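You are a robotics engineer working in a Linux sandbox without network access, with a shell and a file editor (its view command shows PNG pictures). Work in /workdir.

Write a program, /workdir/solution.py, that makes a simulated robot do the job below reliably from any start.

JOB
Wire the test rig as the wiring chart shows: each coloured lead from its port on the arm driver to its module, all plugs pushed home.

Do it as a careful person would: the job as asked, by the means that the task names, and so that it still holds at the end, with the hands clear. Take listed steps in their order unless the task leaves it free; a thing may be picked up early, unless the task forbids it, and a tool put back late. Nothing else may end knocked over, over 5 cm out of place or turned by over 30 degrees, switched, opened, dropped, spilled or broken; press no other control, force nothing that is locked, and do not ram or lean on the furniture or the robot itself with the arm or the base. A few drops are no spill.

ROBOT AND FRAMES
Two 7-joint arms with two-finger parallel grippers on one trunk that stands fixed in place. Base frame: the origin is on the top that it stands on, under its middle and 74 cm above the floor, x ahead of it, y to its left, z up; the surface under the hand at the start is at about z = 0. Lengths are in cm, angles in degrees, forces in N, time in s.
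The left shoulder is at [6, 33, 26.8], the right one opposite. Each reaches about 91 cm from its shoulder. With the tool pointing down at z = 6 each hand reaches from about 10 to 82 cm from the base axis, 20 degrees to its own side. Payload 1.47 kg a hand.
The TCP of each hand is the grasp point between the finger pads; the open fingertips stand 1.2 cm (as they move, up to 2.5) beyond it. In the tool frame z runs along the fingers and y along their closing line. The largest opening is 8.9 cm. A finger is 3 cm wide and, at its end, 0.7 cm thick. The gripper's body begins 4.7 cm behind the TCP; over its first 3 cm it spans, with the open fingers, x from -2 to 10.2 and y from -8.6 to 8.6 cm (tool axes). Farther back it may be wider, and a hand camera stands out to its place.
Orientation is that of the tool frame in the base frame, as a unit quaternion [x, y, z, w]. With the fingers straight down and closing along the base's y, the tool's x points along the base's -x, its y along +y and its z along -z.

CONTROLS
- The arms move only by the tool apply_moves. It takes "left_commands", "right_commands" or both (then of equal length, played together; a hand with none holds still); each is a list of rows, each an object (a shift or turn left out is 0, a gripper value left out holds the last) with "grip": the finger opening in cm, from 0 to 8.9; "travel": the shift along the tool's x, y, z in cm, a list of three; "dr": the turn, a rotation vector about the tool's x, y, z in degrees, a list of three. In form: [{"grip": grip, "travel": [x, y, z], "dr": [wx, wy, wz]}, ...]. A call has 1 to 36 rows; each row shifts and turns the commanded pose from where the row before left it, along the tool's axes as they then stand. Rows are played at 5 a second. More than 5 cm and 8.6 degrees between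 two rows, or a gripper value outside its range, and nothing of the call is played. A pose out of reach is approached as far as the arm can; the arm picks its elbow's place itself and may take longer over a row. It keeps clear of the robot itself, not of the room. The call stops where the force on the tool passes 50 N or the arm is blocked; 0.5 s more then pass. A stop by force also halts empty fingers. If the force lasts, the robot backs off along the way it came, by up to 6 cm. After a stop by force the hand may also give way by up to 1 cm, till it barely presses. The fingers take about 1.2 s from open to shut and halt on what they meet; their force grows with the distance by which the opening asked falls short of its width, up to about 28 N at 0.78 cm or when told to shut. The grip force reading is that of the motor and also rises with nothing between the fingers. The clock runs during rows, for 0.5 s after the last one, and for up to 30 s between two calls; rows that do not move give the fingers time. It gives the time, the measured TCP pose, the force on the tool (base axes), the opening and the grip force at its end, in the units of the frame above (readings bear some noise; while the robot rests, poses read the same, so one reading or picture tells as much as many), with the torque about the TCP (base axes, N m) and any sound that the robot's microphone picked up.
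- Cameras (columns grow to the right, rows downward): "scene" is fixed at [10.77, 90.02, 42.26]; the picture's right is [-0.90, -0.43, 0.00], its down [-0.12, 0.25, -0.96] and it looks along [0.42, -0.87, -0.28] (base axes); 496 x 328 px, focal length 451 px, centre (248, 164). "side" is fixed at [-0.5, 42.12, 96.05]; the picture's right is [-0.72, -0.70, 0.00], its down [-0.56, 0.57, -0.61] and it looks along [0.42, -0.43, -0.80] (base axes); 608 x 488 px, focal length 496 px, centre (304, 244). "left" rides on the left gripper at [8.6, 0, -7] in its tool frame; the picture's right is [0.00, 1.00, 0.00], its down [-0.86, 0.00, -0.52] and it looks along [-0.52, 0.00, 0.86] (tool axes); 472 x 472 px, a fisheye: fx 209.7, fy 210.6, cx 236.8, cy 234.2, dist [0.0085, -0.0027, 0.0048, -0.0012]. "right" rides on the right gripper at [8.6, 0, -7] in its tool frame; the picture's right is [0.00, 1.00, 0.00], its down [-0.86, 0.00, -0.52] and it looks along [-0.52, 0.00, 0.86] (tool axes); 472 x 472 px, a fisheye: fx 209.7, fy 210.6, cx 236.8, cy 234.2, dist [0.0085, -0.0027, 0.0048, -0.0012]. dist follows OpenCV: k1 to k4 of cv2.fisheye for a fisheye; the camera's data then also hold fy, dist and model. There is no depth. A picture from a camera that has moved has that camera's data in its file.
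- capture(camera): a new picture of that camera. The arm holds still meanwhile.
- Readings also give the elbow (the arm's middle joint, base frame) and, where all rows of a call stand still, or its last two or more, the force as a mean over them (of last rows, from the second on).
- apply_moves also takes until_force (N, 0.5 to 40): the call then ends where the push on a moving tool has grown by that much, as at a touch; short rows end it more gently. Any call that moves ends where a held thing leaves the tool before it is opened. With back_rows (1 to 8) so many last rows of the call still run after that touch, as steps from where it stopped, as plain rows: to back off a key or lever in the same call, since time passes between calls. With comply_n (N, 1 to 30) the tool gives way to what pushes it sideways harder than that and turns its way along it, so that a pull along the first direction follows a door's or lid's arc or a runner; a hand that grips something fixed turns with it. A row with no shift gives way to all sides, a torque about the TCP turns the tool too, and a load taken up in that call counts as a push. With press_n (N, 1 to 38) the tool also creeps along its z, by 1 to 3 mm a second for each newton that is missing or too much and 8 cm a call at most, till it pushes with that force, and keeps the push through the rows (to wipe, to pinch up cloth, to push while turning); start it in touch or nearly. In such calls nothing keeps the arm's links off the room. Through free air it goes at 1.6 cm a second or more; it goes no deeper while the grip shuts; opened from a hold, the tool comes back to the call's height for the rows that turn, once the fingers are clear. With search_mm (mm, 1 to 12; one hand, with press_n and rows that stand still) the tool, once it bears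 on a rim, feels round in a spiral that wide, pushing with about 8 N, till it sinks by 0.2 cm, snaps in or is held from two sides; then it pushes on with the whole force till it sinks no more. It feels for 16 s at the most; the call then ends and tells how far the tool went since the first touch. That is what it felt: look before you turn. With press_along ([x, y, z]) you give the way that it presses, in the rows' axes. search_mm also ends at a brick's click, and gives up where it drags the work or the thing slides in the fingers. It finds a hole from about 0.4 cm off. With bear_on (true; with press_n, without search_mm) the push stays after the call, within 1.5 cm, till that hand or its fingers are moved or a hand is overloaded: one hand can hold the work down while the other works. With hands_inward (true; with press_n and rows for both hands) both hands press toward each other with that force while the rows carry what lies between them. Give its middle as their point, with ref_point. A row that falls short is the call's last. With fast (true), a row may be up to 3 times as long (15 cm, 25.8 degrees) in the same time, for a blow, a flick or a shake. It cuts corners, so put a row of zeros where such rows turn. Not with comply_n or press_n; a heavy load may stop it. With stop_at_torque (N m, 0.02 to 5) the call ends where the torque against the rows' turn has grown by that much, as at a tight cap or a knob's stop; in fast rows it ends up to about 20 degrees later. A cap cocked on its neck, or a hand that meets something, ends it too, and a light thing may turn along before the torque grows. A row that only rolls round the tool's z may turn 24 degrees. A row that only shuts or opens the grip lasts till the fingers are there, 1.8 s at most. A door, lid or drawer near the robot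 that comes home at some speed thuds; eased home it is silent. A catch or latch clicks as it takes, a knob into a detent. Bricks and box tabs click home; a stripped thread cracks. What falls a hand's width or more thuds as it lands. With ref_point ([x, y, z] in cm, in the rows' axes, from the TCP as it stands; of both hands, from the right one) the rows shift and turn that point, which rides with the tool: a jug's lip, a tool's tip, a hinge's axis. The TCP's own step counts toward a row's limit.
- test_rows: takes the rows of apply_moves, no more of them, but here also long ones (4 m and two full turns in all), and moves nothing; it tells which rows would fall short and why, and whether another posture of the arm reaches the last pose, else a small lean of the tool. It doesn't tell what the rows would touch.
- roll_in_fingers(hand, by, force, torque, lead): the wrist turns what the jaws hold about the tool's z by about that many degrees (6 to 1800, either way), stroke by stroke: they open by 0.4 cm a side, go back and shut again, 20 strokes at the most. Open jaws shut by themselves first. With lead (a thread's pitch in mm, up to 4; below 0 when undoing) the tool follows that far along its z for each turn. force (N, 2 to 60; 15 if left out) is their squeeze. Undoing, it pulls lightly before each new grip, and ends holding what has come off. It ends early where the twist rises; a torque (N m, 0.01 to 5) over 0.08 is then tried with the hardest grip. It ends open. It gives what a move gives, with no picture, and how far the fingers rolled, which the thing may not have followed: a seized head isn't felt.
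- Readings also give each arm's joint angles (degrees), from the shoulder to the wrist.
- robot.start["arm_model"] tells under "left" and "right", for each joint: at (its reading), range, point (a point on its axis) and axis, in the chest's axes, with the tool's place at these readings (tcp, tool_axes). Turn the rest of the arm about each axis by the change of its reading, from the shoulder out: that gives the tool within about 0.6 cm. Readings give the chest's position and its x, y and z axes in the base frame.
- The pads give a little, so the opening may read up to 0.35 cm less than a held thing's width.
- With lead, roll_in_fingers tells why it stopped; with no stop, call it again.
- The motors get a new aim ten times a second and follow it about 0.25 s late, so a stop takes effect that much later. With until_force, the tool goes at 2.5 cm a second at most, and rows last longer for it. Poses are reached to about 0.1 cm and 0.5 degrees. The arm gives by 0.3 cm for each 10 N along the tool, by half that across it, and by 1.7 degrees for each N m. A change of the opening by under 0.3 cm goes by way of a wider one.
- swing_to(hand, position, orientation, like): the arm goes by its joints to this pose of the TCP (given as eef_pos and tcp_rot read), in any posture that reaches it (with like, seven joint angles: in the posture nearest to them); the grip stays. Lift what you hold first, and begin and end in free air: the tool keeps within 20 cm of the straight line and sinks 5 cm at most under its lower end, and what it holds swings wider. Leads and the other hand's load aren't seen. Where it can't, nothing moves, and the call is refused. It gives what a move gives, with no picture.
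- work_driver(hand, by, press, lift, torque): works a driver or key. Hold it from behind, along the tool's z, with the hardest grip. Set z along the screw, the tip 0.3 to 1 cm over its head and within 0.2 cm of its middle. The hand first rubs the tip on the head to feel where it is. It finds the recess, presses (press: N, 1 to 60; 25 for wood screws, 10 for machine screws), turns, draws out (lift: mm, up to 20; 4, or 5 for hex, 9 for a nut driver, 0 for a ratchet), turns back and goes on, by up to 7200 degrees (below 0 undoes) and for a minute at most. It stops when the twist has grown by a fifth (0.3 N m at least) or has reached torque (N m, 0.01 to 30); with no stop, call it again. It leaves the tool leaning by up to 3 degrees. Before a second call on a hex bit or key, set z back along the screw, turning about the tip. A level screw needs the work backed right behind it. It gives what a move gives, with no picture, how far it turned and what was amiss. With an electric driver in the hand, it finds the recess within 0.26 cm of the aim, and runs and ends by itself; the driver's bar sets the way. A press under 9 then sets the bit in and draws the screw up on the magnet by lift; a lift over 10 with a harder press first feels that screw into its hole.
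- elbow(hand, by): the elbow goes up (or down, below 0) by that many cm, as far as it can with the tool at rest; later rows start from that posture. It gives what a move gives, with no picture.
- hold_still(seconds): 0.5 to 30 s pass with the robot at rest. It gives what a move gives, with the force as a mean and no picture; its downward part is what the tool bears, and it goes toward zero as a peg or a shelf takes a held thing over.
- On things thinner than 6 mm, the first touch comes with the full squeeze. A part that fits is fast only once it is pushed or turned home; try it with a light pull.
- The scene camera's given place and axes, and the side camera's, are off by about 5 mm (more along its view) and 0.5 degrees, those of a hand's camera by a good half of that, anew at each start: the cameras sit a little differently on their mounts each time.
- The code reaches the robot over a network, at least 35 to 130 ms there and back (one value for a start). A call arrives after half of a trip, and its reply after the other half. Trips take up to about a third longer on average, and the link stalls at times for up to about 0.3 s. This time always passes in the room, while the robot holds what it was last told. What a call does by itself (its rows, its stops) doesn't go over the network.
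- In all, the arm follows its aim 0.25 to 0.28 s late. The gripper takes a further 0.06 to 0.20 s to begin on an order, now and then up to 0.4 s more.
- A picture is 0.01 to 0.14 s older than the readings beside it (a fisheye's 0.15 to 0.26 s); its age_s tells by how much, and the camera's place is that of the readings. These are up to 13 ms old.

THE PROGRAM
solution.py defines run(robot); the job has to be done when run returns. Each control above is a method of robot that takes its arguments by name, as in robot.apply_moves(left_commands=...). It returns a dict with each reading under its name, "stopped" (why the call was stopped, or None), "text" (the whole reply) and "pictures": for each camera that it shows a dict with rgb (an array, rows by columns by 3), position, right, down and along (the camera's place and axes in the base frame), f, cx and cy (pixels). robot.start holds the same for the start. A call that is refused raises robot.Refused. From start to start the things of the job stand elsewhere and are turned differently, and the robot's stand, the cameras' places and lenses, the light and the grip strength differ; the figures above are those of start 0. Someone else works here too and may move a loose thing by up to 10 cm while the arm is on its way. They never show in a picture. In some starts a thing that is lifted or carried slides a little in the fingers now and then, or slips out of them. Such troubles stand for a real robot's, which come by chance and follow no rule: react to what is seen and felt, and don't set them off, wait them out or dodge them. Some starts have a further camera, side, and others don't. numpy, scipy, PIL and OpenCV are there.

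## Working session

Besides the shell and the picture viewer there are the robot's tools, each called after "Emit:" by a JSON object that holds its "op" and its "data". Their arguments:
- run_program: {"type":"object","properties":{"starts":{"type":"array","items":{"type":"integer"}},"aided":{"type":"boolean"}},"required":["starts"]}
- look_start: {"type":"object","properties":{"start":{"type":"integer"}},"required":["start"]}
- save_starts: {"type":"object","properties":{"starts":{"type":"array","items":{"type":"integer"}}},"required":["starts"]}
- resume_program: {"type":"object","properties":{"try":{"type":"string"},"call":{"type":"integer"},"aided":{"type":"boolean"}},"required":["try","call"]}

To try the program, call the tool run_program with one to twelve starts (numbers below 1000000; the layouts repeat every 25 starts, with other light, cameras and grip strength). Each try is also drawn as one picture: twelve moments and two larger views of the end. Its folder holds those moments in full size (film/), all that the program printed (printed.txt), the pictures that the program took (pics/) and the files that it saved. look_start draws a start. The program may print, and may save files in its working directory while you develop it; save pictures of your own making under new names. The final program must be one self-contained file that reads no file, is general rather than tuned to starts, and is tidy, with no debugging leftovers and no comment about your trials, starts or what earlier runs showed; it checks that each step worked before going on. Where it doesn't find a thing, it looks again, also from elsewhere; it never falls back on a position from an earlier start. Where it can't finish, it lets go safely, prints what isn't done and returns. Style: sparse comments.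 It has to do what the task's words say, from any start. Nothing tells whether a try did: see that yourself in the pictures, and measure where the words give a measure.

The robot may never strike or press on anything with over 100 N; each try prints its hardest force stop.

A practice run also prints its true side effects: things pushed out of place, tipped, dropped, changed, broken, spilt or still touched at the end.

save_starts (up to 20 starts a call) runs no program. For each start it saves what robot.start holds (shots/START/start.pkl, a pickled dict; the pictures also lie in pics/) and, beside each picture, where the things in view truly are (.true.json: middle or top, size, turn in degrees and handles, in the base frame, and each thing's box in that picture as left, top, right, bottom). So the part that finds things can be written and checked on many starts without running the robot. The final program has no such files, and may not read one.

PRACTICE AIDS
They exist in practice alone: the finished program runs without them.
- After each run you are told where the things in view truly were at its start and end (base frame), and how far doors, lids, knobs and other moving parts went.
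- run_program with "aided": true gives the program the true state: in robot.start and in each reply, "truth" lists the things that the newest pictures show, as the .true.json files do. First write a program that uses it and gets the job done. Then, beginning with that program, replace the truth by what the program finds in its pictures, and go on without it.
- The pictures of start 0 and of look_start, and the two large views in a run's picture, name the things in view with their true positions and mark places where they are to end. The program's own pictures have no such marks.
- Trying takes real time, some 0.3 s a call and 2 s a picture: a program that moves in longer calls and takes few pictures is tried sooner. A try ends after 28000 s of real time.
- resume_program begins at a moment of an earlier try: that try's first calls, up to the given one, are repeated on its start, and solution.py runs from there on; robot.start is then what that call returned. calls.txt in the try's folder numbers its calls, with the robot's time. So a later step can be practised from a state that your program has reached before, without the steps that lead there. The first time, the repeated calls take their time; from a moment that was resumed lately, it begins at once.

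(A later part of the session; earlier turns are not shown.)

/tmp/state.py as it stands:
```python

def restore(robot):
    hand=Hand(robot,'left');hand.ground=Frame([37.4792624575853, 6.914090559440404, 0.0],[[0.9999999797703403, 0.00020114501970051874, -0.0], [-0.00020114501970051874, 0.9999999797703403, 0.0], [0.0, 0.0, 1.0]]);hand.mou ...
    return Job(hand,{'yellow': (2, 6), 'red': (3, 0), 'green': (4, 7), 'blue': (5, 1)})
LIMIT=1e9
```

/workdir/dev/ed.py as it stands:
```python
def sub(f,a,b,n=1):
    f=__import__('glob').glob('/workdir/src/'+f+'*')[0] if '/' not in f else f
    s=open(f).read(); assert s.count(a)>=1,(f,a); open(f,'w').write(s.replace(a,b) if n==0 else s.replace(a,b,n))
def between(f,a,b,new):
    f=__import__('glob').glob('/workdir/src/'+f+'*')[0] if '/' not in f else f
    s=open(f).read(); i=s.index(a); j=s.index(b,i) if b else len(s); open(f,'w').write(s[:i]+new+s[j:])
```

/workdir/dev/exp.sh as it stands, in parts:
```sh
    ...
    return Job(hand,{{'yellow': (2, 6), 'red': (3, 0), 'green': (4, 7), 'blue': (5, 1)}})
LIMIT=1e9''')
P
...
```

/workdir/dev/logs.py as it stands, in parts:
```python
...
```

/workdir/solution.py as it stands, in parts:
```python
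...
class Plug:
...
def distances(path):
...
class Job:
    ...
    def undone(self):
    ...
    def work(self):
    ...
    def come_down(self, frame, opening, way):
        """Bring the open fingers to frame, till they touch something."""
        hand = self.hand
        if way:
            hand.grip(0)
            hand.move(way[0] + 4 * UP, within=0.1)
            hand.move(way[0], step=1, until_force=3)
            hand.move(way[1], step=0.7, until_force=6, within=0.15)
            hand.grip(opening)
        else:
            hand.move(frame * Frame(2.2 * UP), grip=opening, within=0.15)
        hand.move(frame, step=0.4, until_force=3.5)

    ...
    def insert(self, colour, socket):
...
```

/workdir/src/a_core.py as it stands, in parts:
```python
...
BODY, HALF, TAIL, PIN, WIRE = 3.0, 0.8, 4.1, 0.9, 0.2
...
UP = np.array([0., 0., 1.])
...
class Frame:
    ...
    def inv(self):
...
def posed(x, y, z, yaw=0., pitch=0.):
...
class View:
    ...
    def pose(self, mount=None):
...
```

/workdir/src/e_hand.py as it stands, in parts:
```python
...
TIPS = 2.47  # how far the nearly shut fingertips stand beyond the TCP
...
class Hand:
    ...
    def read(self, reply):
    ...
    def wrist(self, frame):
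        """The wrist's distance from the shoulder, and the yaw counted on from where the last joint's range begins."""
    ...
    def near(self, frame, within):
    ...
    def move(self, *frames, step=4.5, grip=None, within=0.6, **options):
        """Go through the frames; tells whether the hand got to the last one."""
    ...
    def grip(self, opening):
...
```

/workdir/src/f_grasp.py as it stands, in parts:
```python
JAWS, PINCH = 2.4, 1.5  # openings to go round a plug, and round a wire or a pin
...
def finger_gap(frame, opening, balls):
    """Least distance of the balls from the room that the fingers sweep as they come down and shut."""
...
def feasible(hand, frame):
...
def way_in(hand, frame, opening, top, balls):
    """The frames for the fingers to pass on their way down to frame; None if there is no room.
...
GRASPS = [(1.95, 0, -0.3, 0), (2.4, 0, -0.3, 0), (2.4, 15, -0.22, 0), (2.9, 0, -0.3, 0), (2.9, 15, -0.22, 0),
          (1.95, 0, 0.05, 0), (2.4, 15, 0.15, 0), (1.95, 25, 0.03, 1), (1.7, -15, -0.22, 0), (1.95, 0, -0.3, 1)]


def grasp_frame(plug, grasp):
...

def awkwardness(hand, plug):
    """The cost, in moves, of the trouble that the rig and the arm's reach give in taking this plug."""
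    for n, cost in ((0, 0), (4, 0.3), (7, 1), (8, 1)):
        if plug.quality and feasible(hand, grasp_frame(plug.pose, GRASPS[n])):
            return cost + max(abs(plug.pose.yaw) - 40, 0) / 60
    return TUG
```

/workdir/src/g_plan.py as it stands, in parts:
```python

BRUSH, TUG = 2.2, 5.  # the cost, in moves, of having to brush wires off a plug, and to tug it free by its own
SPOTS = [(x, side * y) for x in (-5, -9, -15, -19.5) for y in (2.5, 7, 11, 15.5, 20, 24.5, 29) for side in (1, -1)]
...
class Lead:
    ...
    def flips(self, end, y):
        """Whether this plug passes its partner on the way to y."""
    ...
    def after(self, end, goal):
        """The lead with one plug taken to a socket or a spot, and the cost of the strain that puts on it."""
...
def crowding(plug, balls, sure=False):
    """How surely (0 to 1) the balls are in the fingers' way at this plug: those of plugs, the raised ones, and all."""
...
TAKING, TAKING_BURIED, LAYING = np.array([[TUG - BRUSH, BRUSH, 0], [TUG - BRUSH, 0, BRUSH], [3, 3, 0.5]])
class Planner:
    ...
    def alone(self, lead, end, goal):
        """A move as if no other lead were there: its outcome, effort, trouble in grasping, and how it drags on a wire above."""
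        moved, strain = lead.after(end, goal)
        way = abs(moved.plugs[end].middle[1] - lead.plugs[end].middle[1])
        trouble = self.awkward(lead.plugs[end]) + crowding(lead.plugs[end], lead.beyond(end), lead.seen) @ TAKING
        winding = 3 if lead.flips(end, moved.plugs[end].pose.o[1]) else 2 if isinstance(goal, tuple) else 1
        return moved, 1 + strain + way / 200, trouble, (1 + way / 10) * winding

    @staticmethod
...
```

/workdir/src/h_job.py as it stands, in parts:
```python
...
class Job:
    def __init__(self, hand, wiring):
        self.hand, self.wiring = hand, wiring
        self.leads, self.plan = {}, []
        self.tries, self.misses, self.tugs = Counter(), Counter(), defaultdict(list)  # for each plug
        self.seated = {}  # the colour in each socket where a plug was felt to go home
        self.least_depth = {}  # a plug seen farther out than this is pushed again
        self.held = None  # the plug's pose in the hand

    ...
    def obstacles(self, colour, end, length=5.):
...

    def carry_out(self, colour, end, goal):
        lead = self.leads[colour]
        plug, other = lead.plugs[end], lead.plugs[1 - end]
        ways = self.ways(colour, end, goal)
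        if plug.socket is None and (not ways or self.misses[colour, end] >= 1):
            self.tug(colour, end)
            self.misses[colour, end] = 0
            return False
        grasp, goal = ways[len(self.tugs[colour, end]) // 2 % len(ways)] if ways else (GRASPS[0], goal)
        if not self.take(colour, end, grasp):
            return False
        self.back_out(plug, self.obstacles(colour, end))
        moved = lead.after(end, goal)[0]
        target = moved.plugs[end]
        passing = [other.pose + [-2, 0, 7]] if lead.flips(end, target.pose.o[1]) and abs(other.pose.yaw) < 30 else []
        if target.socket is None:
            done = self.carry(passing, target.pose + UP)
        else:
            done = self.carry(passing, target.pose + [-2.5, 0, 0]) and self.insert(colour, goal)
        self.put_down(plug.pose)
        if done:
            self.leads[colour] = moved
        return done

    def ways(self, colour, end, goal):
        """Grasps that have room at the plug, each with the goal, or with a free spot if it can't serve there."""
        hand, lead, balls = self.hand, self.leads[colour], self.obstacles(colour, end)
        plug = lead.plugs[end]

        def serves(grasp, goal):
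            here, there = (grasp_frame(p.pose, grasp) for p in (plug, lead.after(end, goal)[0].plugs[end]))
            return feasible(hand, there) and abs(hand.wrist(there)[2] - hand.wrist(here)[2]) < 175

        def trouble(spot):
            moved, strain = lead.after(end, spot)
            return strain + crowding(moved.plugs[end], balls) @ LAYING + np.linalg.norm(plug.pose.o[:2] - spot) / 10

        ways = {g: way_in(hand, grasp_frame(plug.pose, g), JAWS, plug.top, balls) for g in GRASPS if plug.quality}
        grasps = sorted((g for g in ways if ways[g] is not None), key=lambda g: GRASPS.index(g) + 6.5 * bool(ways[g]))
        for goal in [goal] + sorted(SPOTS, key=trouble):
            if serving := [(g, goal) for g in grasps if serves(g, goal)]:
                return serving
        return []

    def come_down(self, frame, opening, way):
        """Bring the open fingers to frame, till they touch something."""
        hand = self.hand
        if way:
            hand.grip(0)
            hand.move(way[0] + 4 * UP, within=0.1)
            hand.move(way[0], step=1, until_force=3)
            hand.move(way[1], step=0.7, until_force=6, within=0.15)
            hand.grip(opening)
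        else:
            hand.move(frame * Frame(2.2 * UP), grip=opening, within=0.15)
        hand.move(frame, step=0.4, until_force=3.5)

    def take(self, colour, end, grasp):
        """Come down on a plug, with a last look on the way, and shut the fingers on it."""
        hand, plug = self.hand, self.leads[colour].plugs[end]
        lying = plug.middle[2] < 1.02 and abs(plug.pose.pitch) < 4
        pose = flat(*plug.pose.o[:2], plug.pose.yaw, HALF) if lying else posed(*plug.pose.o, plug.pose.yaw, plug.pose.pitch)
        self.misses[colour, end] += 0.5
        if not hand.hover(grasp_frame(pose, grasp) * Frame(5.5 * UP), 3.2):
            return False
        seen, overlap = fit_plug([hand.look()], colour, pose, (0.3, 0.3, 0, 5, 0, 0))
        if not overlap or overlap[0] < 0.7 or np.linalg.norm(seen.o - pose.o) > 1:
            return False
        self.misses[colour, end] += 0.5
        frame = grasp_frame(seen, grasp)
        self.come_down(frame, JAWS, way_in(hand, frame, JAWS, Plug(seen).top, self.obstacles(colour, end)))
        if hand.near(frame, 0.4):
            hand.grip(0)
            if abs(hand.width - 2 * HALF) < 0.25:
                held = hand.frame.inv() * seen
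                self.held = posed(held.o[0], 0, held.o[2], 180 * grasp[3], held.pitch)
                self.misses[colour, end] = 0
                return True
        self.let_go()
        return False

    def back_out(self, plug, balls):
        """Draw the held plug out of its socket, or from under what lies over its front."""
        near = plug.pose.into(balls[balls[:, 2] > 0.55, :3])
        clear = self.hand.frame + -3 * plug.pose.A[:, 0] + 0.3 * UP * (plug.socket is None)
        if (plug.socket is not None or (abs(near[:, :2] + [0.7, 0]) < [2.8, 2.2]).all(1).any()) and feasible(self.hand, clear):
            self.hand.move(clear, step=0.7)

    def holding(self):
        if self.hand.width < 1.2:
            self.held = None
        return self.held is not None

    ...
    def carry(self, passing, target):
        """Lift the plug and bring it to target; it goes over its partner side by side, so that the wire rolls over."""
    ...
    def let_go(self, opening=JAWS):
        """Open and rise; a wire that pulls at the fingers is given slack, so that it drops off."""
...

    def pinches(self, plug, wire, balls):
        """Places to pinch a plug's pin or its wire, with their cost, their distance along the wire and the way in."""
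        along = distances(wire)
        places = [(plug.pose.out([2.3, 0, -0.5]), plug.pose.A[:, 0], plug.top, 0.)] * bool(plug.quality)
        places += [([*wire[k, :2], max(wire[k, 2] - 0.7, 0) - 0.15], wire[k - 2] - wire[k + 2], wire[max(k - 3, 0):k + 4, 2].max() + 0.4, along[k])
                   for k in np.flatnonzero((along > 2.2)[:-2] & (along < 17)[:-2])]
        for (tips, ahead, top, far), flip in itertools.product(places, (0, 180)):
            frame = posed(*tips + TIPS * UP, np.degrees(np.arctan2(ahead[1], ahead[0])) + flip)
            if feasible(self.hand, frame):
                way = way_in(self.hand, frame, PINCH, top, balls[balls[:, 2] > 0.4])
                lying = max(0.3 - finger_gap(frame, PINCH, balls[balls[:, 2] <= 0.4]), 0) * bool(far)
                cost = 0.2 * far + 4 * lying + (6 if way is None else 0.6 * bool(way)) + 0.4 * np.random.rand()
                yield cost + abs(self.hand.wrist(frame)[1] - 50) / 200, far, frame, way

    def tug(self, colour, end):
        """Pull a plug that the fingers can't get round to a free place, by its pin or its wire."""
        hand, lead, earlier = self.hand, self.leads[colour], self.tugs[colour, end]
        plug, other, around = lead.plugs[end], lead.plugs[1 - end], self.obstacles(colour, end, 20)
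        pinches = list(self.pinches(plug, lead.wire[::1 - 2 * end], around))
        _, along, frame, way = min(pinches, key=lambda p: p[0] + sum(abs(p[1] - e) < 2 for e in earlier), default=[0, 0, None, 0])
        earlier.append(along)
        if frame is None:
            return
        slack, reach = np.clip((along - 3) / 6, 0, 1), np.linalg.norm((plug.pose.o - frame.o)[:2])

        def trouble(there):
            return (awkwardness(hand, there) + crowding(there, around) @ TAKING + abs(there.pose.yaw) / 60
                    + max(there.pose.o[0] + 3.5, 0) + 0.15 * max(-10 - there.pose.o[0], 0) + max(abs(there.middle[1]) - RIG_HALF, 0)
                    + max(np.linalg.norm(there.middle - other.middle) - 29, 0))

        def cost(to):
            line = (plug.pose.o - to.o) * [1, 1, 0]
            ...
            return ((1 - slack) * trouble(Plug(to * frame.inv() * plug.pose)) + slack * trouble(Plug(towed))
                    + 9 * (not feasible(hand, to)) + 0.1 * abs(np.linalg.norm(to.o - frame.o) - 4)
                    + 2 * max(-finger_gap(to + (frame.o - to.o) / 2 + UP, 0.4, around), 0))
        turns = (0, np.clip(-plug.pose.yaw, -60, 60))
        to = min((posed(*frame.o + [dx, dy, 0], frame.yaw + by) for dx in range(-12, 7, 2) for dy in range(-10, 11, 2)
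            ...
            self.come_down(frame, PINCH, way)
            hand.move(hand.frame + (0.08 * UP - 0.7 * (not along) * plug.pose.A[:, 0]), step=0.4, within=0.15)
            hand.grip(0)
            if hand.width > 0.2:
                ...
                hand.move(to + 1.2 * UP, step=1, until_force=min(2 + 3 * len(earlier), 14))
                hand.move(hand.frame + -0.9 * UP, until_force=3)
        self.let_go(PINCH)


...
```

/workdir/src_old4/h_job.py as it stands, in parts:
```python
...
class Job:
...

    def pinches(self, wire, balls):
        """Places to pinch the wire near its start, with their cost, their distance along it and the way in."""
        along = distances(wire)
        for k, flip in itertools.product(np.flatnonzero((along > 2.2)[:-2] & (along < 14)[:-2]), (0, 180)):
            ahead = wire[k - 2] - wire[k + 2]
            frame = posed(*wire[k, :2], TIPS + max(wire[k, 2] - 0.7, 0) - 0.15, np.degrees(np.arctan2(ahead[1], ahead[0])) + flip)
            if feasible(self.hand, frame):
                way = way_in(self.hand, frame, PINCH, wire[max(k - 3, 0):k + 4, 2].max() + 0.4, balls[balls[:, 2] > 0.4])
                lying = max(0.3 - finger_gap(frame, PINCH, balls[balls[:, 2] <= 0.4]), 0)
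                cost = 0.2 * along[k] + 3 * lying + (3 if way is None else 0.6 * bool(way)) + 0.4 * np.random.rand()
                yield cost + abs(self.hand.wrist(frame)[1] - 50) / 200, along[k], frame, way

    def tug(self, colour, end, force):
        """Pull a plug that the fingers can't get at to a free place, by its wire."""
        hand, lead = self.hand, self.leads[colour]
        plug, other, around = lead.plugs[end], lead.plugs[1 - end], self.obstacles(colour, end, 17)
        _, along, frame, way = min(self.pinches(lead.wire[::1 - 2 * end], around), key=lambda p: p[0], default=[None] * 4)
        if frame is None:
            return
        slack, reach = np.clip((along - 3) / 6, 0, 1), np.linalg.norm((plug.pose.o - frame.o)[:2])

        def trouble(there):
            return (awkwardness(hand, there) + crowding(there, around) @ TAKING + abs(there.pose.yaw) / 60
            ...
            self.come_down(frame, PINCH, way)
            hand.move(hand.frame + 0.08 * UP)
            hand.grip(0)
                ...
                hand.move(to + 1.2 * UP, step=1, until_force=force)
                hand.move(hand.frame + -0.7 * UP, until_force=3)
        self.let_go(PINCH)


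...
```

```bash
cd /workdir; dev/sum.sh 019_start320 170 | grep -v "OOR: row 1" | head -120
```

```text
## /workdir/runs/019_start320 Not done: blue.
   improve 22.3 (1.3) r1>(-19.5,-11) g1>(-5,24.5) y1>6 b1>5 b0>1 y0>2 g0>4 g1>7 r1>3 r0>0
    S0 r1>(-19.5,-11) S1 g1>(-5,24.5) S2 y1>6 S3 b1>5 S4
259.6 ways []
283.4 tug None hand (-2.77 5.53 9.16 y1 p0.0) [ 14 -1 18 144 1 38 -148] w=1.47
    b0>1! S5
299.0 ways []
312.8 # left ["stop6: FORCE"] (-19.43 6.00 2.56 y-24 p0.2) [ 45. -12. 6. 171. 4. 20. -156.] [0.7, -0.1, 0.7] 1.47
318.2 tug None hand (-19.38 6.07 8.61 y-24 p0.2) [ 46 -28 5 169 3 38 -156] w=1.56
    g0>(-19.5,7)! S6
334.2 ways []
357.9 tug None hand (-2.00 13.59 9.18 y-0 p-0.0) [ 40 -6 -20 149 -4 37 -157] w=1.49
    b0>1! S7
396.4 # left ["stop2: FORCE"] (-16.92 -24.68 3.02 y0 p-0.0) [ 57. 30. 12. 111. -10. 39. -104.] [0.0, -0.4, 0.0] 1.59
    r0>(-15,-24.5) S8
414.0 ways []
434.6 # left ["stop3: FORCE"] (-10.77 11.95 3.10 y23 p-0.1) [ 24. -7. 5. 165. 1. 23. -129.] [-0.5, -0.7, 1.0] 1.48
439.2 tug None hand (-10.77 11.96 9.05 y23 p0.0) [ 25 -21 4 163 2 38 -130] w=1.47
    b0>1! S9
454.4 ways []
474.3 # left ["stop3: FORCE"] (-9.60 10.56 3.18 y30 p0.4) [ 46. -5. -17. 162. -4. 23. -117.] [-0.9, 1.1, 2.1] 1.47
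478.6 tug None hand (-9.69 10.60 9.23 y30 p-0.1) [ 45 -18 -16 160 -8 38 -114] w=1.50
    b0>1! S10
496.1 ways []
510.4 # left ["stop6: FORCE"] (-18.36 4.25 2.53 y37 p-0.2) [ 55. -8. -6. 167. -2. 20. -92.] [-0.8, 0.8, 0.6] 1.51
521.8 tug None hand (-22.42 -5.71 8.52 y37 p-0.1) [ 62 -9 4 153 1 36 -78] w=1.58
    b0>1! S11
559.8 # left ["stop2: FORCE"] (-21.59 -24.55 2.92 y0 p-0.5) [ 60. 29. 14. 115. -10. 38. -100.] [0.1, 0.2, -0.2] 1.6
    r0>(-19.5,-24.5) S12 g1>(-5,24.5) S13
615.2 ways []
630.6 # left ["stop6: FORCE"] (-19.15 3.64 2.54 y37 p0.3) [ 57. -8. -5. 167. -3. 20. -89.] [0.8, 0.2, 2.0] 1.57
640.5 tug None hand (-25.32 -0.38 8.82 y81 p-0.4) [ 59 -22 10 164 6 37 -36] w=1.50
    b0>1! S14 g1>(-5,24.5) S15
693.3 ways []
711.7 # left ["stop6: FORCE"] (-22.87 -1.44 2.56 y60 p-0.0) [ 60. -4. 4. 162. 1. 21. -57.] [-0.5, 0.3, 1.1] 1.47
720.2 tug None hand (-26.91 -1.33 8.59 y115 p0.1) [ 58 -21 14 164 8 37 0] w=1.52
    b0>1! S16 g0>(-5,11) S17
788.8 ways [((1.95, 25, 0.03, 1), 1)]
    b0>1
829.4 # left ['heard: pop'] (2.15 31.11 16.10 y35 p-30.1) [ 98. -69. -85. 110. -41. 101. -114.] [0.0, -0.6, 0.5] 8.82
845.9 __init__ S18 False
867.2 __init__ S19 False
    y0>2 S20
942.3 # left ["stop4: FORCE"] (-16.60 -6.61 3.67 y15 p-0.0) [ 43. 6. 15. 148. -4. 27. -104.] [-0.3, 0.1, 1.4] 2.34
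944.3 take False hand (-16.64 -6.60 9.68 y15 p0.1) [ 43 -4 16 146 2 38 -108] w=2.39
    r1>3! S21
981.9 tug None hand (-8.65 -5.60 9.14 y0 p0.0) [ 18 4 30 138 -4 39 -128] w=1.46
    r1>3! S22
1017. 9 press 0 hand (-2.13 -6.84 6.18 y-1 p-1.0) [ 38 16 6 126 -2 38 -136] w=1.60 plug (0.14 -6.87 3.95 y-1 p-0.8)
1022. 6 push_home True hand (-2.20 -6.81 12.23 y-1 p-0.9) [ 37 9 7 124 -1 48 -136] w=2.39
    r1>3 __init__
1058. 7 ways []
1074. 9 # left ["stop3: FORCE"] (-10.67 6.06 2.55 y36 p0.0) [ 45. -0. -8. 159. -0. 22. -106.] [-0.1, 0.5, -0.2] 1.47
1085. 2 tug None hand (-18.68 8.15 8.67 y-5 p0.2) [ 51 -31 -7 171 -6 40 -135] w=1.45
    g0>4! __init__ g0>4 __init__ g1>7 __init__
    r0>(-5,-20) __init__ r0>(-15,-24.5) __init__
1307. 4 # left ["stop2: FORCE"] (-10.18 -22.99 2.99 y-50 p0.1) [ 24. 42. 43. 106. -38. 48. -144.] [0.5, 0.2, 0.2] 1.62
    r0>(-9,-24.5) __init__ r0>(-15,-24.5) __init__ r0>0 __init__
1450. 3 take False hand (-8.67 9.94 9.67 y-121 p-0.2) [ 35 -16 -5 157 -3 38 92] w=2.41
    b0>1!
    __init__
1479. 6 ways [((1.95, 0, 0.05, 0), (-19.5, 7)), ((1.95, 0, -0.3, 0), (-19.5, 7))]
1491. 6 # left ["stop6: FORCE"] (-5.62 13.54 2.56 y17 p-0.1) [ 46. 1. -23. 157. 1. 22. -141.] [0.1, 0.4, 0.2] 1.48
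1500. 4 tug None hand (-9.64 15.48 8.79 y77 p-0.0) [ 35 -22 -15 164 -9 37 -74] w=1.48
    b0>1! end 1500.
```

```bash
cd /workdir && dev/sum.sh 019_start318 170 | grep -v "OOR: row 1" | head -100; dev/sum.sh 019_start302 170; dev/sum.sh 019_start323 170
```

```text
## /workdir/runs/019_start318 All leads are plugged in as the chart shows.
   improve 27.6 (3.5) y0>6 b0>5 r1>(-19.5,11) b1>1 y1>2 r0>3 g1>4 g0>7 r1>0
    S0 y0>6 S1 b0>5 S2
162.7 ways []
184.3 # left ["stop2: FORCE"] (-10.81 11.07 3.22 y14 p0.0) [ 21. -16. 18. 172. 12. 23. -139.] [-1.0, -0.2, 2.8] 1.49
188.6 tug None hand (-10.82 11.37 9.46 y14 p0.0) [ 23 -33 15 170 12 43 -140] w=1.47
    b1>1! S3 b1>1 S4
272.8 # left ["stop2: FORCE"] (-16.72 -23.51 3.00 y-30 p0.4) [ 58. 27. 16. 118. -12. 36. -128.] [0.1, 0.6, 0.3] 1.61
    r0>(-15,-24.5) S5
320.5 # left ["stop2: FORCE"] (-6.92 2.69 3.00 y0 p-0.3) [ 40. 1. 4. 156. 1. 23. -138.] [-0.3, -0.7, 0.0] 1.58
    r1>(-5,2.5) S6 g1>4 S7 g0>(-5,24.5) S8
435.6 take False hand (-6.35 23.63 8.69 y48 p0.1) [ 30 -33 -30 170 -24 42 -110] w=2.38
    g0>(-9,20)! S9
465.4 # left ["stop6: FORCE"] (-9.85 19.78 2.53 y49 p0.1) [ 33. -21. -26. 178. -24. 23. -100.] [0.5, -0.5, -0.2] 1.47
473.6 tug None hand (-12.11 23.68 8.44 y1 p0.5) [ 32 -57 -38 179 -37 57 -148] w=1.53
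    g0>(-9,20)! S10 g0>(-9,20) S11 g0>(-5,24.5) S12 g0>(-9,20) S13 g0>(-5,24.5) S14
673.1 # left ["stop2: FORCE"] (-10.49 19.09 3.23 y40 p0.1) [ 34. -24. -24. 178. -23. 26. -107.] [-0.5, 0.2, 0.6] 1.6
    g0>(-9,20) S15 g0>7 S16
752.8 # left ["stop2: FORCE"] (-10.68 -2.12 4.12 y40 p-0.0) [ 52. -0. 1. 154. -0. 26. -86.] [1.6, -0.7, 0.8] 2.4
754.5 take False hand (-10.91 -1.88 10.09 y40 p-0.0) [ 52 -12 2 153 0 38 -87] w=2.40
    y1>2! S17
786.2 # left ['stop1: the held thing left the tool; cp is now the measured one'] (-7.85 0.22 4.13 y41 p0.1) [ 32. -0. 16. 154. 0. 26. -92.] [0.3, 0.0, 0.1] 0.0
791.9 tug None hand (-4.75 4.41 9.34 y-0 p0.2) [ 28 -11 11 153 3 37 -144] w=1.48
    y1>2! S18
832.5 # left ["stop4: FORCE"] (-10.40 -2.07 2.87 y40 p0.1) [ 44. 3. 9. 154. -1. 24. -86.] [0.3, 0.6, 3.0] 2.36
    y1>2 S19
862.5 ways []
883.5 tug None hand (-9.21 -5.95 10.49 y17 p0.0) [ 59 -4 -4 144 0 40 -108] w=1.49
    r1>3! S20
897.7 ways []
919.6 tug None hand (-15.82 -11.01 10.18 y-5 p0.5) [ 49 -2 18 142 0 39 -118] w=1.45
    r1>3!
922.4 # left ['heard: pop'] (-13.12 -19.98 16.96 y38 p8.9) [ 51. 11. 22. 114. -14. 60. -62.] [0.7, -0.3, 0.1] 8.86
    S21
949.8 press 0 hand (-2.07 -2.40 6.13 y0 p-0.5) [ 32 6 11 141 -2 34 -135] w=1.64 plug (0.10 -2.38 3.95 y0 p-0.8)
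952.9 push_home True hand (-2.00 -2.45 12.10 y0 p-0.7) [ 32 -2 12 138 2 44 -138] w=2.37
    g0>7 S22
988.5 ways [((2.4, 15, -0.22, 0), 3), ((2.9, 15, -0.22, 0), 3)]
    r1>3 __init__ r0>(-15,-20) __init__ r0>(-19.5,-15.5) __init__ r0>(-15,-20) __init__ r0>(-19.5,-15.5) __init__ r0>0 __init__ end bl
## /workdir/runs/019_start302 All leads are plugged in as the chart shows.
   improve 17.2 (1.7) g1>(-19.5,-7) y1>6 b0>(-19.5,2.5) y0>2 b0>5 b1>1 g0>4 r0>3 r1>0 g1>7
    S0 g1>(-19.5,-7) S1 b1>1 S2 b0>(-15,7) S3 y1>6 S4 y0>2 S5 b0>5 S6 g0>4 S7 g1>(-19.5,-15.5) S8 r0>3 S9 r1>0 S10 g1>7 S11 end bl
## /workdir/runs/019_start323 All leads are plugged in as the chart shows.
   improve 17.9 (1.3) y0>(-19.5,-2.5) b1>1 b0>5 y0>2 y1>6 g1>4 r0>3 r1>0 g0>7
    S0
97.6 # left ["stop2: FORCE"] (-20.94 -3.74 3.13 y40 p-0.4) [ 30. -0. 32. 156. 1. 24. -78.] [-0.7, 0.0, 1.0] 1.61
    y0>(-19.5,-2.5) S1 b1>1 S2 b0>5 S3 y0>2 S4 y1>6 S5 g1>4 S6 r0>3 S7 r1>0 S8 g0>7 S9 end bl
```

```bash
cd /workdir && python3 dev/logs.py 019_start320 0 1 2 3 4 5 6 7 9 11 17 19 >/dev/null; grep improve runs/019_start320/log.txt | cut -c1-150 | head -20
```

```text
 126/ 51.3 improve 22.3 (1.3) r1>(-19.5,-11) g1>(-5,24.5) y1>6 b1>5 b0>1 y0>2 g0>4 g1>7 r1>3 r0>0
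 181/110.9 improve 21.1 (3.9) g1>(-5,24.5) y1>6 b1>5 b0>1 y0>2 g0>4 g1>7 r1>3 r0>0
 234/156.9 improve 20.7 (1.0) y1>6 b1>5 b0>1 y0>2 g0>4 g1>7 r1>3 r0>0
 290/203.1 improve 20.3 (3.0) b1>5 b0>1 y0>2 g0>4 g1>7 r1>3 r0>0
 353/259.6 improve 24.3 (9.1) b0>1 y0>2 g0>4 g1>7 r1>3 r0>0
 400/299.0 improve 27.0 (10.1) g0>(-19.5,7) b0>1 y0>2 g0>4 g1>7 r1>3 r0>0
 443/334.2 improve 28.1 (10.6) b0>1 y0>2 g0>4 g1>7 r1>3 r0>0
 492/375.8 improve 27.6 (1.3) r0>(-15,-24.5) b0>1 y0>2 r1>3 g0>4 g1>7 r0>0
 531/414.0 improve 28.3 (9.7) b0>1 y0>2 r1>3 g0>4 g1>7 r0>0
 576/454.4 improve 27.5 (10.6) b0>1 y0>2 r1>3 g0>4 g1>7 r0>0
 622/496.1 improve 28.3 (11.5) b0>1 y0>2 r1>3 g0>4 g1>7 r0>0
 679/536.7 improve 32.2 (3.5) r0>(-19.5,-24.5) g1>(-5,24.5) b0>1 y0>2 g0>4 g1>7 r1>3 r0>0
 722/577.4 improve 32.4 (4.8) g1>(-5,24.5) b0>1 y0>2 g0>4 g1>7 r1>3 r0>0
 764/615.2 improve 33.7 (14.6) b0>1 y0>2 g0>4 g1>7 r1>3 r0>0
 811/656.4 improve 34.8 (6.2) g1>(-5,24.5) b0>1 y0>2 g0>4 g1>7 r1>3 r0>0
 853/693.3 improve 35.7 (16.1) b0>1 y0>2 g0>4 g1>7 r1>3 r0>0
 898/736.7 improve 31.7 (5.3) g0>(-5,11) b0>1 y0>2 g0>4 g1>7 r0>3 r1>0
 957/788.8 improve 26.3 (7.9) b0>1 y0>2 r1>3 g0>4 g1>7 r0>0
1063/867.2 improve 30.1 (3.2) y0>2 r1>3 g0>4 g1>7 r0>0 b1>5 b0>1
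1143/923.3 improve 29.6 (5.1) r1>3 g0>4 g1>7 r0>0 b0>1 b1>5
```

View /workdir/v/b.png

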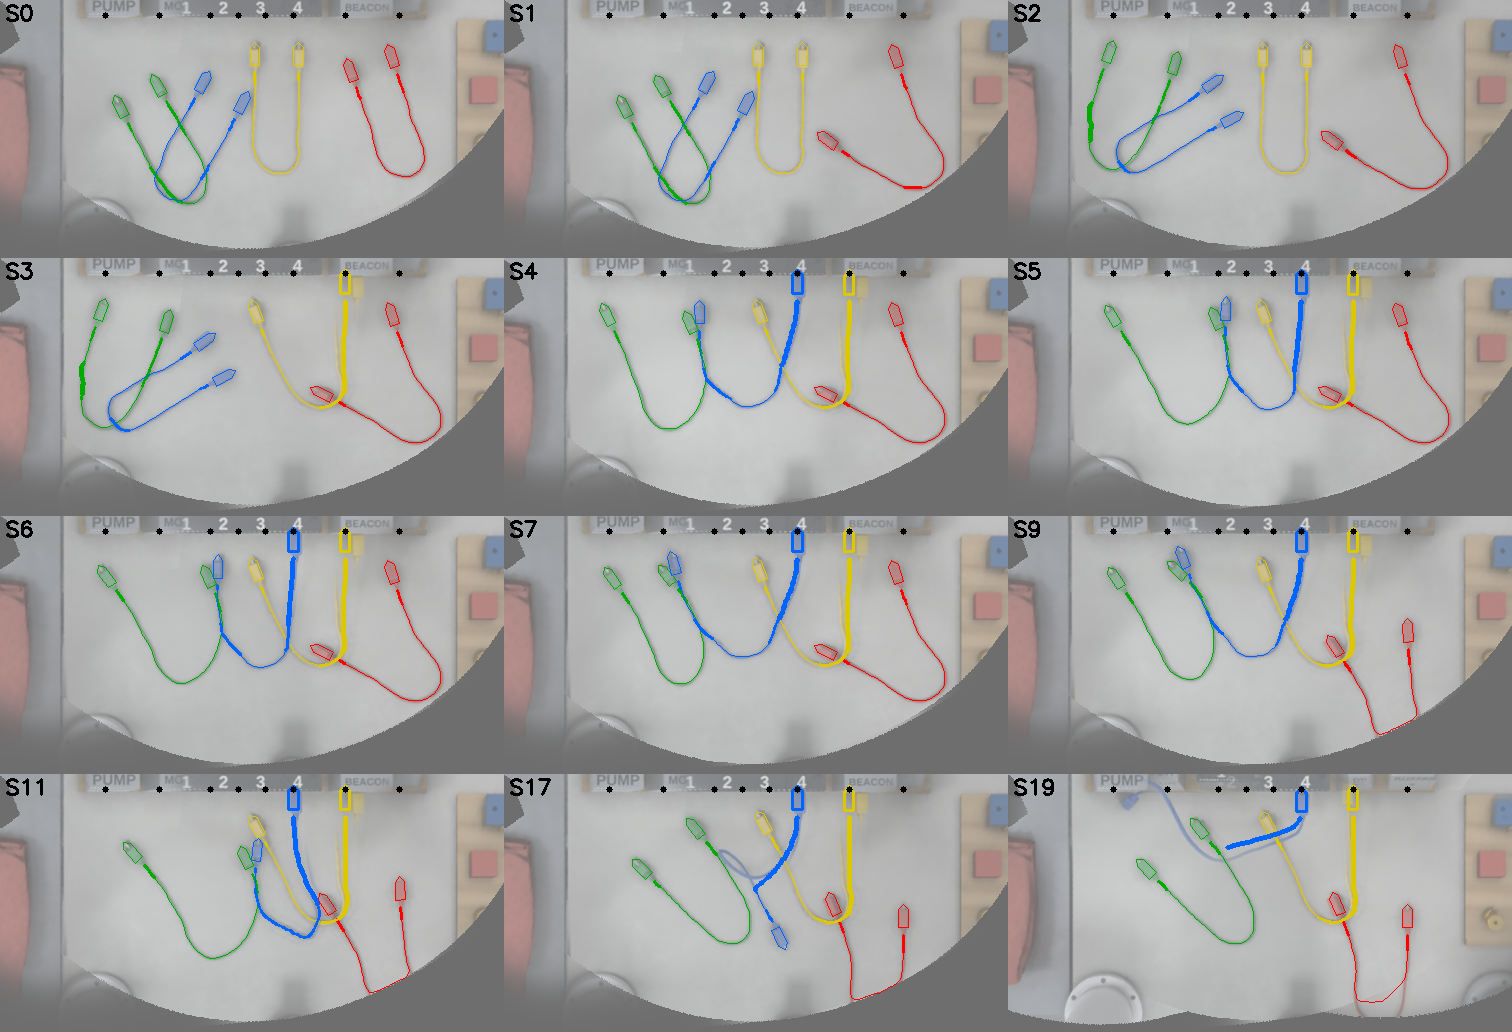

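```bash
cd /workdir && python3 - <<'E'
exec(open('dev/ed.py').read())
sub('f',"""(1.7, -15, -0.22, 0), (1.95, 0, -0.3, 1)]
""","""(1.7, -15, -0.22, 0), (1.95, 0, -0.3, 1)]
PIN_GRASPS = [(-2.3, 0, -0.5, 0), (-2.3, 0, -0.5, 1), (-2.3, -15, -0.3, 0)]  # the fingers come down ahead of the pin
""")
sub('f',"""def awkwardness(""","""def opening_for(grasp):
    return PINCH if grasp in PIN_GRASPS else JAWS


def awkwardness(""")
sub('g',"BRUSH, TUG = 2.2, 5.  # the cost, in moves, of having to brush wires off a plug, and to tug it free by its own","BRUSH, TUG = 2.2, 4.5  # the cost, in moves, of having to brush wires off a plug, and to get it free in another way")
sub('g',"""        winding = 3 if lead.flips(end, moved.plugs[end].pose.o[1]) else 2 if isinstance(goal, tuple) else 1
        return moved, 1 + strain + way / 200, trouble, (1 + way / 10) * winding
""","""        drag = (1 + way / 10) * (3 if lead.flips(end, moved.plugs[end].pose.o[1]) else 1)
        return moved, 1 + strain + way / 200, trouble, 10 if isinstance(goal, tuple) else min(drag, 10)
""")
between('h',"    def carry_out(self","        if not self.take(colour, end, grasp)",'''    def carry_out(self, colour, end, goal):
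        """After a missed grasp the plug is first taken elsewhere by its pin, then by its wire."""
        lead, misses = self.leads[colour], self.misses[colour, end]
        plug, other = lead.plugs[end], lead.plugs[1 - end]
        ways = self.ways(colour, end, goal, PIN_GRASPS if misses >= 1 else GRASPS + PIN_GRASPS)
        if plug.socket is None and (not ways or misses >= 2):
            self.tug(colour, end)
            self.misses[colour, end] = 0
            return False
        grasp, goal = ways[self.tries[colour, end] // 6 % len(ways)] if ways else (GRASPS[0], goal)
''')
between('h',"    def ways(self","    def come_down(",'''    def ways(self, colour, end, goal, grasps):
        """Grasps that have room at the plug, each with the goal, or with a free spot near it if it can't serve there."""
        hand, lead, balls = self.hand, self.leads[colour], self.obstacles(colour, end)
        plug, target = lead.plugs[end], lead.after(end, goal)[0].plugs[end]

        def serves(grasp, goal):
            here, there = (grasp_frame(p.pose, grasp) for p in (plug, lead.after(end, goal)[0].plugs[end]))
            return feasible(hand, there) and abs(hand.wrist(there)[2] - hand.wrist(here)[2]) < 175

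        def trouble(spot):
            moved, strain = lead.after(end, spot)
            return (strain + awkwardness(hand, moved.plugs[end]) + crowding(moved.plugs[end], balls) @ LAYING
                    + np.linalg.norm(target.pose.o[:2] - spot) / 12 + 0.2 * self.tries[colour, end] * np.random.rand())

        ways = {g: way_in(hand, grasp_frame(plug.pose, g), opening_for(g), plug.top, balls) for g in grasps if plug.quality}
        grasps = sorted((g for g in ways if ways[g] is not None), key=lambda g: grasps.index(g) + 6.5 * bool(ways[g]))
        for goal in [goal] + sorted(SPOTS, key=trouble):
            if serving := [(g, goal) for g in grasps if serves(g, goal)]:
                return serving
        return []

''')
between('h',"        frame = grasp_frame(seen, grasp)\n","    def back_out(",'''        frame, opening = grasp_frame(seen, grasp), opening_for(grasp)
        self.come_down(frame, opening, way_in(hand, frame, opening, Plug(seen).top, self.obstacles(colour, end)))
        if hand.near(frame, 0.4):
            if grasp in PIN_GRASPS:
                hand.move(frame + -0.7 * seen.A[:, 0], step=0.4, within=0.15)
            hand.grip(0)
            if abs(hand.width - (2 * WIRE if grasp in PIN_GRASPS else 2 * HALF)) < 0.25:
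                held = hand.frame.inv() * seen
                self.held, self.thickness = posed(held.o[0], 0, held.o[2], 180 * grasp[3], held.pitch), hand.width
                self.misses[colour, end] = 0
                return True
        self.let_go(opening)
        return False

''')
sub('h',"        if self.hand.width < 1.2:\n","        if self.hand.width < 0.7 * self.thickness:\n")
sub('h',"        self.held = None  # the plug's pose in the hand","        self.held, self.thickness = None, 0.  # the plug's pose in the hand, and the opening on it")
sub('h',"""            done = self.carry(passing, target.pose + UP)""","""            done = self.carry(passing, target.pose + UP)""")
between('h','    def pinches(self','        slack, reach =', '''    def pinches(self, wire, balls):
        """Places to pinch the wire near its start, with their cost, their distance along it and the way in."""
        along = distances(wire)
        for k, flip in itertools.product(np.flatnonzero((along > 2.2)[:-2] & (along < 17)[:-2]), (0, 180)):
            ahead = wire[k - 2] - wire[k + 2]
            frame = posed(*wire[k, :2], TIPS + max(wire[k, 2] - 0.7, 0) - 0.15, np.degrees(np.arctan2(ahead[1], ahead[0])) + flip)
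            if feasible(self.hand, frame):
                way = way_in(self.hand, frame, PINCH, wire[max(k - 3, 0):k + 4, 2].max() + 0.4, balls[balls[:, 2] > 0.4])
                lying = max(0.3 - finger_gap(frame, PINCH, balls[balls[:, 2] <= 0.4]), 0)
                cost = 0.2 * along[k] + 4 * lying + (6 if way is None else 0.6 * bool(way)) + 0.4 * np.random.rand()
                yield cost + abs(self.hand.wrist(frame)[1] - 50) / 200, along[k], frame, way

    def tug(self, colour, end):
        """Pull a plug that the fingers can't get at to a free place, by its wire; each time harder and by another part."""
        hand, lead, earlier = self.hand, self.leads[colour], self.tugs[colour, end]
        plug, other, around = lead.plugs[end], lead.plugs[1 - end], self.obstacles(colour, end, 20)
        _, along, frame, way = min(self.pinches(lead.wire[::1 - 2 * end], around), default=[0, 0, None, None],
                                   key=lambda p: p[0] + sum(abs(p[1] - e) < 2 for e in earlier))
        if frame is None:
            return
        earlier.append(along)
''')
sub('h',"hand.move(hand.frame + (0.08 * UP - 0.7 * (not along) * plug.pose.A[:, 0]), step=0.4, within=0.15)","hand.move(hand.frame + 0.08 * UP)")
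sub('h',"hand.move(hand.frame + -0.9 * UP, until_force=3)","hand.move(hand.frame + -0.7 * UP, until_force=3)")
E
sed -n '/def carry_out/,/def ways/p' src/h_job.py; grep -n "S4 \|S3 " runs/019_start320/log.txt; awk '$2>255 && $2<263' runs/019_start320/calls.txt; sed -n '/S8 /,/S9 /p' runs/019_start318/log.txt | cut -c1-200; sed -n '/S20 /,/S21 /p' runs/019_start320/log.txt | cut -c1-200;
```

```text
    def carry_out(self, colour, end, goal):
        """After a missed grasp the plug is first taken elsewhere by its pin, then by its wire."""
        lead, misses = self.leads[colour], self.misses[colour, end]
        plug, other = lead.plugs[end], lead.plugs[1 - end]
        ways = self.ways(colour, end, goal, PIN_GRASPS if misses >= 1 else GRASPS + PIN_GRASPS)
        if plug.socket is None and (not ways or misses >= 2):
            self.tug(colour, end)
            self.misses[colour, end] = 0
            return False
        grasp, goal = ways[self.tries[colour, end] // 6 % len(ways)] if ways else (GRASPS[0], goal)
        if not self.take(colour, end, grasp):
            return False
        self.back_out(plug, self.obstacles(colour, end))
        moved = lead.after(end, goal)[0]
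        target = moved.plugs[end]
        passing = [other.pose + [-2, 0, 7]] if lead.flips(end, target.pose.o[1]) and abs(other.pose.yaw) < 30 else []
        if target.socket is None:
            done = self.carry(passing, target.pose + UP)
        else:
            done = self.carry(passing, target.pose + [-2.5, 0, 0]) and self.insert(colour, goal)
        self.put_down(plug.pose)
        if done:
            self.leads[colour] = moved
        return done

    def ways(self, colour, end, goal, grasps):
45: 285/203.1 __init__ S3 True
62: 351/259.6 __init__ S4 True
140 255.6 s hold_still
141 255.7 s capture
142 258.5 s apply_moves
143 259.6 s hold_still
144 259.7 s capture
 562/420.4 __init__ S8 True
        red   None (-15.21 -24.58 0.82 y-41 p1.3) q0.93 | None (-5.45 2.99 0.87 y15 p-2.4) q0.91 L=37.8
        yellow6 (0.03 -15.50 4.00 y0 p0.0) q0.91 | None (-11.31 0.47 0.85 y37 p1.7) q0.86 L=38.0
        green 4 (0.08 -2.30 4.00 y0 p0.0) q0.89 | None (-5.32 24.82 0.78 y48 p0.4) q0.90 L=37.9
        blue  1 (0.05 15.50 4.00 y0 p0.0) q0.91 | 5 (0.09 -6.90 4.00 y0 p0.0) q0.88 L=38.3
 564/420.4 improve 19.5 (4.3) g0>(-9,20) g0>7 r1>3 r0>0 y1>2
 564/420.4 ways [((1.95, 0, -0.3, 0), (-9, 20)), ((2.4, 0, -0.3, 0), (-9, 20))]
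 570/430.0 fit_plug   #54 (-5.28 24.90 0.80 y48 p0.0) d=(0.08 0.02 0.00 y-1 p0.0)[0.95]
 574/435.6 take False hand (-6.35 23.63 8.69 y48 p0.1) [  30  -33  -30  170  -24   42 -110] w=2.38 
 574/435.6 carry_out ===== ('green', 0, (-9, 20)) False
 579/442.2 straighten [  47.    7.  -64.  124.   15.   82. -169.] [  32.  -18.    1.  131.    0.   66. -147.]
 594/452.7 __init__ S9 True
1140/923.3 __init__ S20 True
        red   None (-19.05 -25.39 0.86 y-21 p0.7) q0.92 | None (-14.85 -6.12 0.87 y15 p0.3) q0.90 L=36.9
        yellow6 (0.00 -15.50 4.00 y0 p0.0) q0.91 | 2 (0.06 6.90 4.00 y0 p0.0) q0.87 L=37.9
        green None (-5.08 10.94 0.83 y39 p-0.2) q0.90 | None (-11.88 19.96 0.82 y45 p0.2) q0.89 L=37.6
        blue  5 (-0.22 -6.90 4.00 y0 p0.0) q0.90 | None (-10.42 8.93 0.80 y-130 p-0.3) q0.90 L=37.0
1143/923.3 improve 29.6 (5.1) r1>3 g0>4 g1>7 r0>0 b0>1 b1>5
1144/923.3 ways [((1.95, 0, -0.3, 0), 3), ((2.4, 0, -0.3, 0), 3)]
1151/933.4 fit_plug   #105 (-14.76 -6.08 0.80 y15 p0.0) d=(0.10 0.01 0.00 y-0 p0.0)[0.96]
1161/942.3       # left ["stopped in row 4 (left hand): FORCE; cp now lies on the row's line, as far along as the tool got"] (-16.60 -6.61 3.67 y15 p-0.0) [  43.    6.   15.  148.   -4.   27. -104.] [
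1164/944.3 take False hand (-16.64 -6.60 9.68 y15 p0.1) [  43   -4   16  146    2   38 -108] w=2.39 
1164/944.3 carry_out ===== ('red', 1, 3) False
1184/959.4 __init__ S21 True
```

```bash
cd /workdir && python3 - <<'E'
exec(open('dev/ed.py').read())
sub('h',"""        grasp, goal = ways[self.tries[colour, end] // 6 % len(ways)] if ways else (GRASPS[0], goal)
        if not self.take(colour, end, grasp):
            return False
        self.back_out(plug, self.obstacles(colour, end))
        moved = lead.after(end, goal)[0]
""","""        grasp, to = ways[self.tries[colour, end] // 6 % len(ways)] if ways else (GRASPS[0], goal)
        if not self.take(colour, end, grasp):
            return False
        if grasp in GRASPS:
            self.back_out(plug, self.obstacles(colour, end))
        moved = lead.after(end, to)[0]
""")
sub('h',"""and self.insert(colour, goal)""","""and self.insert(colour, to)""")
sub('h',"""            self.leads[colour] = moved
        return done
""","""            self.leads[colour] = moved
        return done and (to == goal or isinstance(goal, tuple))
""")
sub('h',"hand.move(frame, step=0.4, until_force=3.5)","hand.move(frame, step=0.4, until_force=3.5, within=0.3)")
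E
cat > dev/x2.py <<'E'

def _run(robot):
    job=restore(robot);job.seated=dict(SEATED);job.least_depth={s:-0.2 for s in SEATED}
    job.work()
    print(job.undone())
E
(echo "SEATED={5:'blue',6:'yellow'}"; cat dev/x2.py) > /tmp/x.py; dev/exp.sh 019_start320 /tmp/x.py; sed -i 's/^LIMIT=1e9/LIMIT=1100/' solution.py
```

```text
built
```

Emit:
{"op": "resume_program", "data": {"try": "019_start320", "call": 143}}

```text
start 320: the program ran to its end; ended at 1108 s after 520 calls; force stops 0; side effects: none; picture: runs/020_start320/film.png
truly, at the start (base frame, cm): yellow lead middle [24.4, 3.0, 0.3]; yellow plug middle [36.1, 6.5, 0.8], turned -90.0 degrees; yellow plug middle [36.0, -0.7, 0.8], turned -90.0 degrees; red lead middle [23.5, -16.7, 0.3]; red plug middle [33.4, -9.5, 0.8], turned -71.0 degrees; red plug middle [35.7, -16.3, 0.8], turned -71.0 degrees; green lead middle [18.9, 20.1, 0.5]; green plug middle [27.4, 28.8, 0.8], turned -64.0 degrees; green plug middle [30.9, 22.6, 0.8], turned -60.0 degrees; blue lead middle [19.5, 17.5, 0.4]; blue plug middle [31.4, 15.2, 0.8], turned -119.0 degrees; blue plug middle [28.0, 8.7, 0.8], turned -116.0 degrees; rubber pad middle [30.0, -30.8, 1.4], turned -90.0 degrees; clamp plate middle [38.0, -37.0, 2.3], turned -90.0 degrees; thumb nut middle [21.7, -30.8, 1.5], turned -90.0 degrees; vacuum pump middle [30.0, -37.8, 3.8], turned -90.0 degrees
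truly, at the end (base frame, cm): yellow lead middle [30.7, 2.8, 1.7]; yellow plug middle [40.8, 13.8, 4.0], turned -87.0 degrees; yellow plug middle [40.9, -8.4, 4.0], turned -93.0 degrees; red lead middle [30.7, 20.4, 2.1]; red plug middle [40.9, 31.5, 4.1], turned -90.0 degrees; red plug middle [40.9, 9.3, 4.0], turned -90.0 degrees; green lead middle [29.0, -7.8, 2.7]; green plug middle [41.0, -17.5, 4.1], turned -90.0 degrees; green plug middle [34.3, 6.3, 1.3], turned -135.0 degrees; blue lead middle [31.0, 12.4, 1.9]; blue plug middle [40.9, 22.5, 4.0], turned -90.0 degrees; blue plug middle [40.9, 0.1, 4.0], turned -91.0 degrees; relay middle [30.0, -44.0, 2.4], turned -90.0 degrees; vacuum pump middle [30.0, -37.8, 3.8], turned -90.0 degrees; clamp plate middle [38.0, -37.0, 2.3], turned -90.0 degrees; large parts board middle [29.5, -37.0, 1.0], turned -90.0 degrees
Traceback (most recent call last):
  File "solution.py", line 1467, in run
    try: _run(robot)
         ~~~~^^^^^^^
  File "solution.py", line 1479, in _run
    job.work()
    ~~~~~~~~^^
  File "solution.py", line 1156, in work
    if not (self.push_home(colour, end) if at_goal else self.carry_out(colour, end, goal)):
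                                                        ~~~~~~~~~~~~~~^^^^^^^^^^^^^^^^^^^
  File "solution.py", line 1437, in w
    r=f(*a,**k)
  File "solution.py", line 1175, in carry_out
    if not self.take(colour, end, grasp):
           ~~~~~~~~~^^^^^^^^^^^^^^^^^^^^
  File "solution.py", line 1437, in w
    r=f(*a,**k)
  File "solution.py", line 1233, in take
    seen, overlap = fit_plug([hand.look()], colour, pose, (0.3, 0.3, 0, 5, 0, 0))
                              ~~~~~~~~~^^
  File "solution.py", line 1422, in _look
    if CLOCK[0]>LIMIT: raise Stuck('debug time limit')
                       ^^^^^^^^^^^^^^^^^^^^^^^^^^^^^^^
<run_path>.Stuck: debug time limit
```

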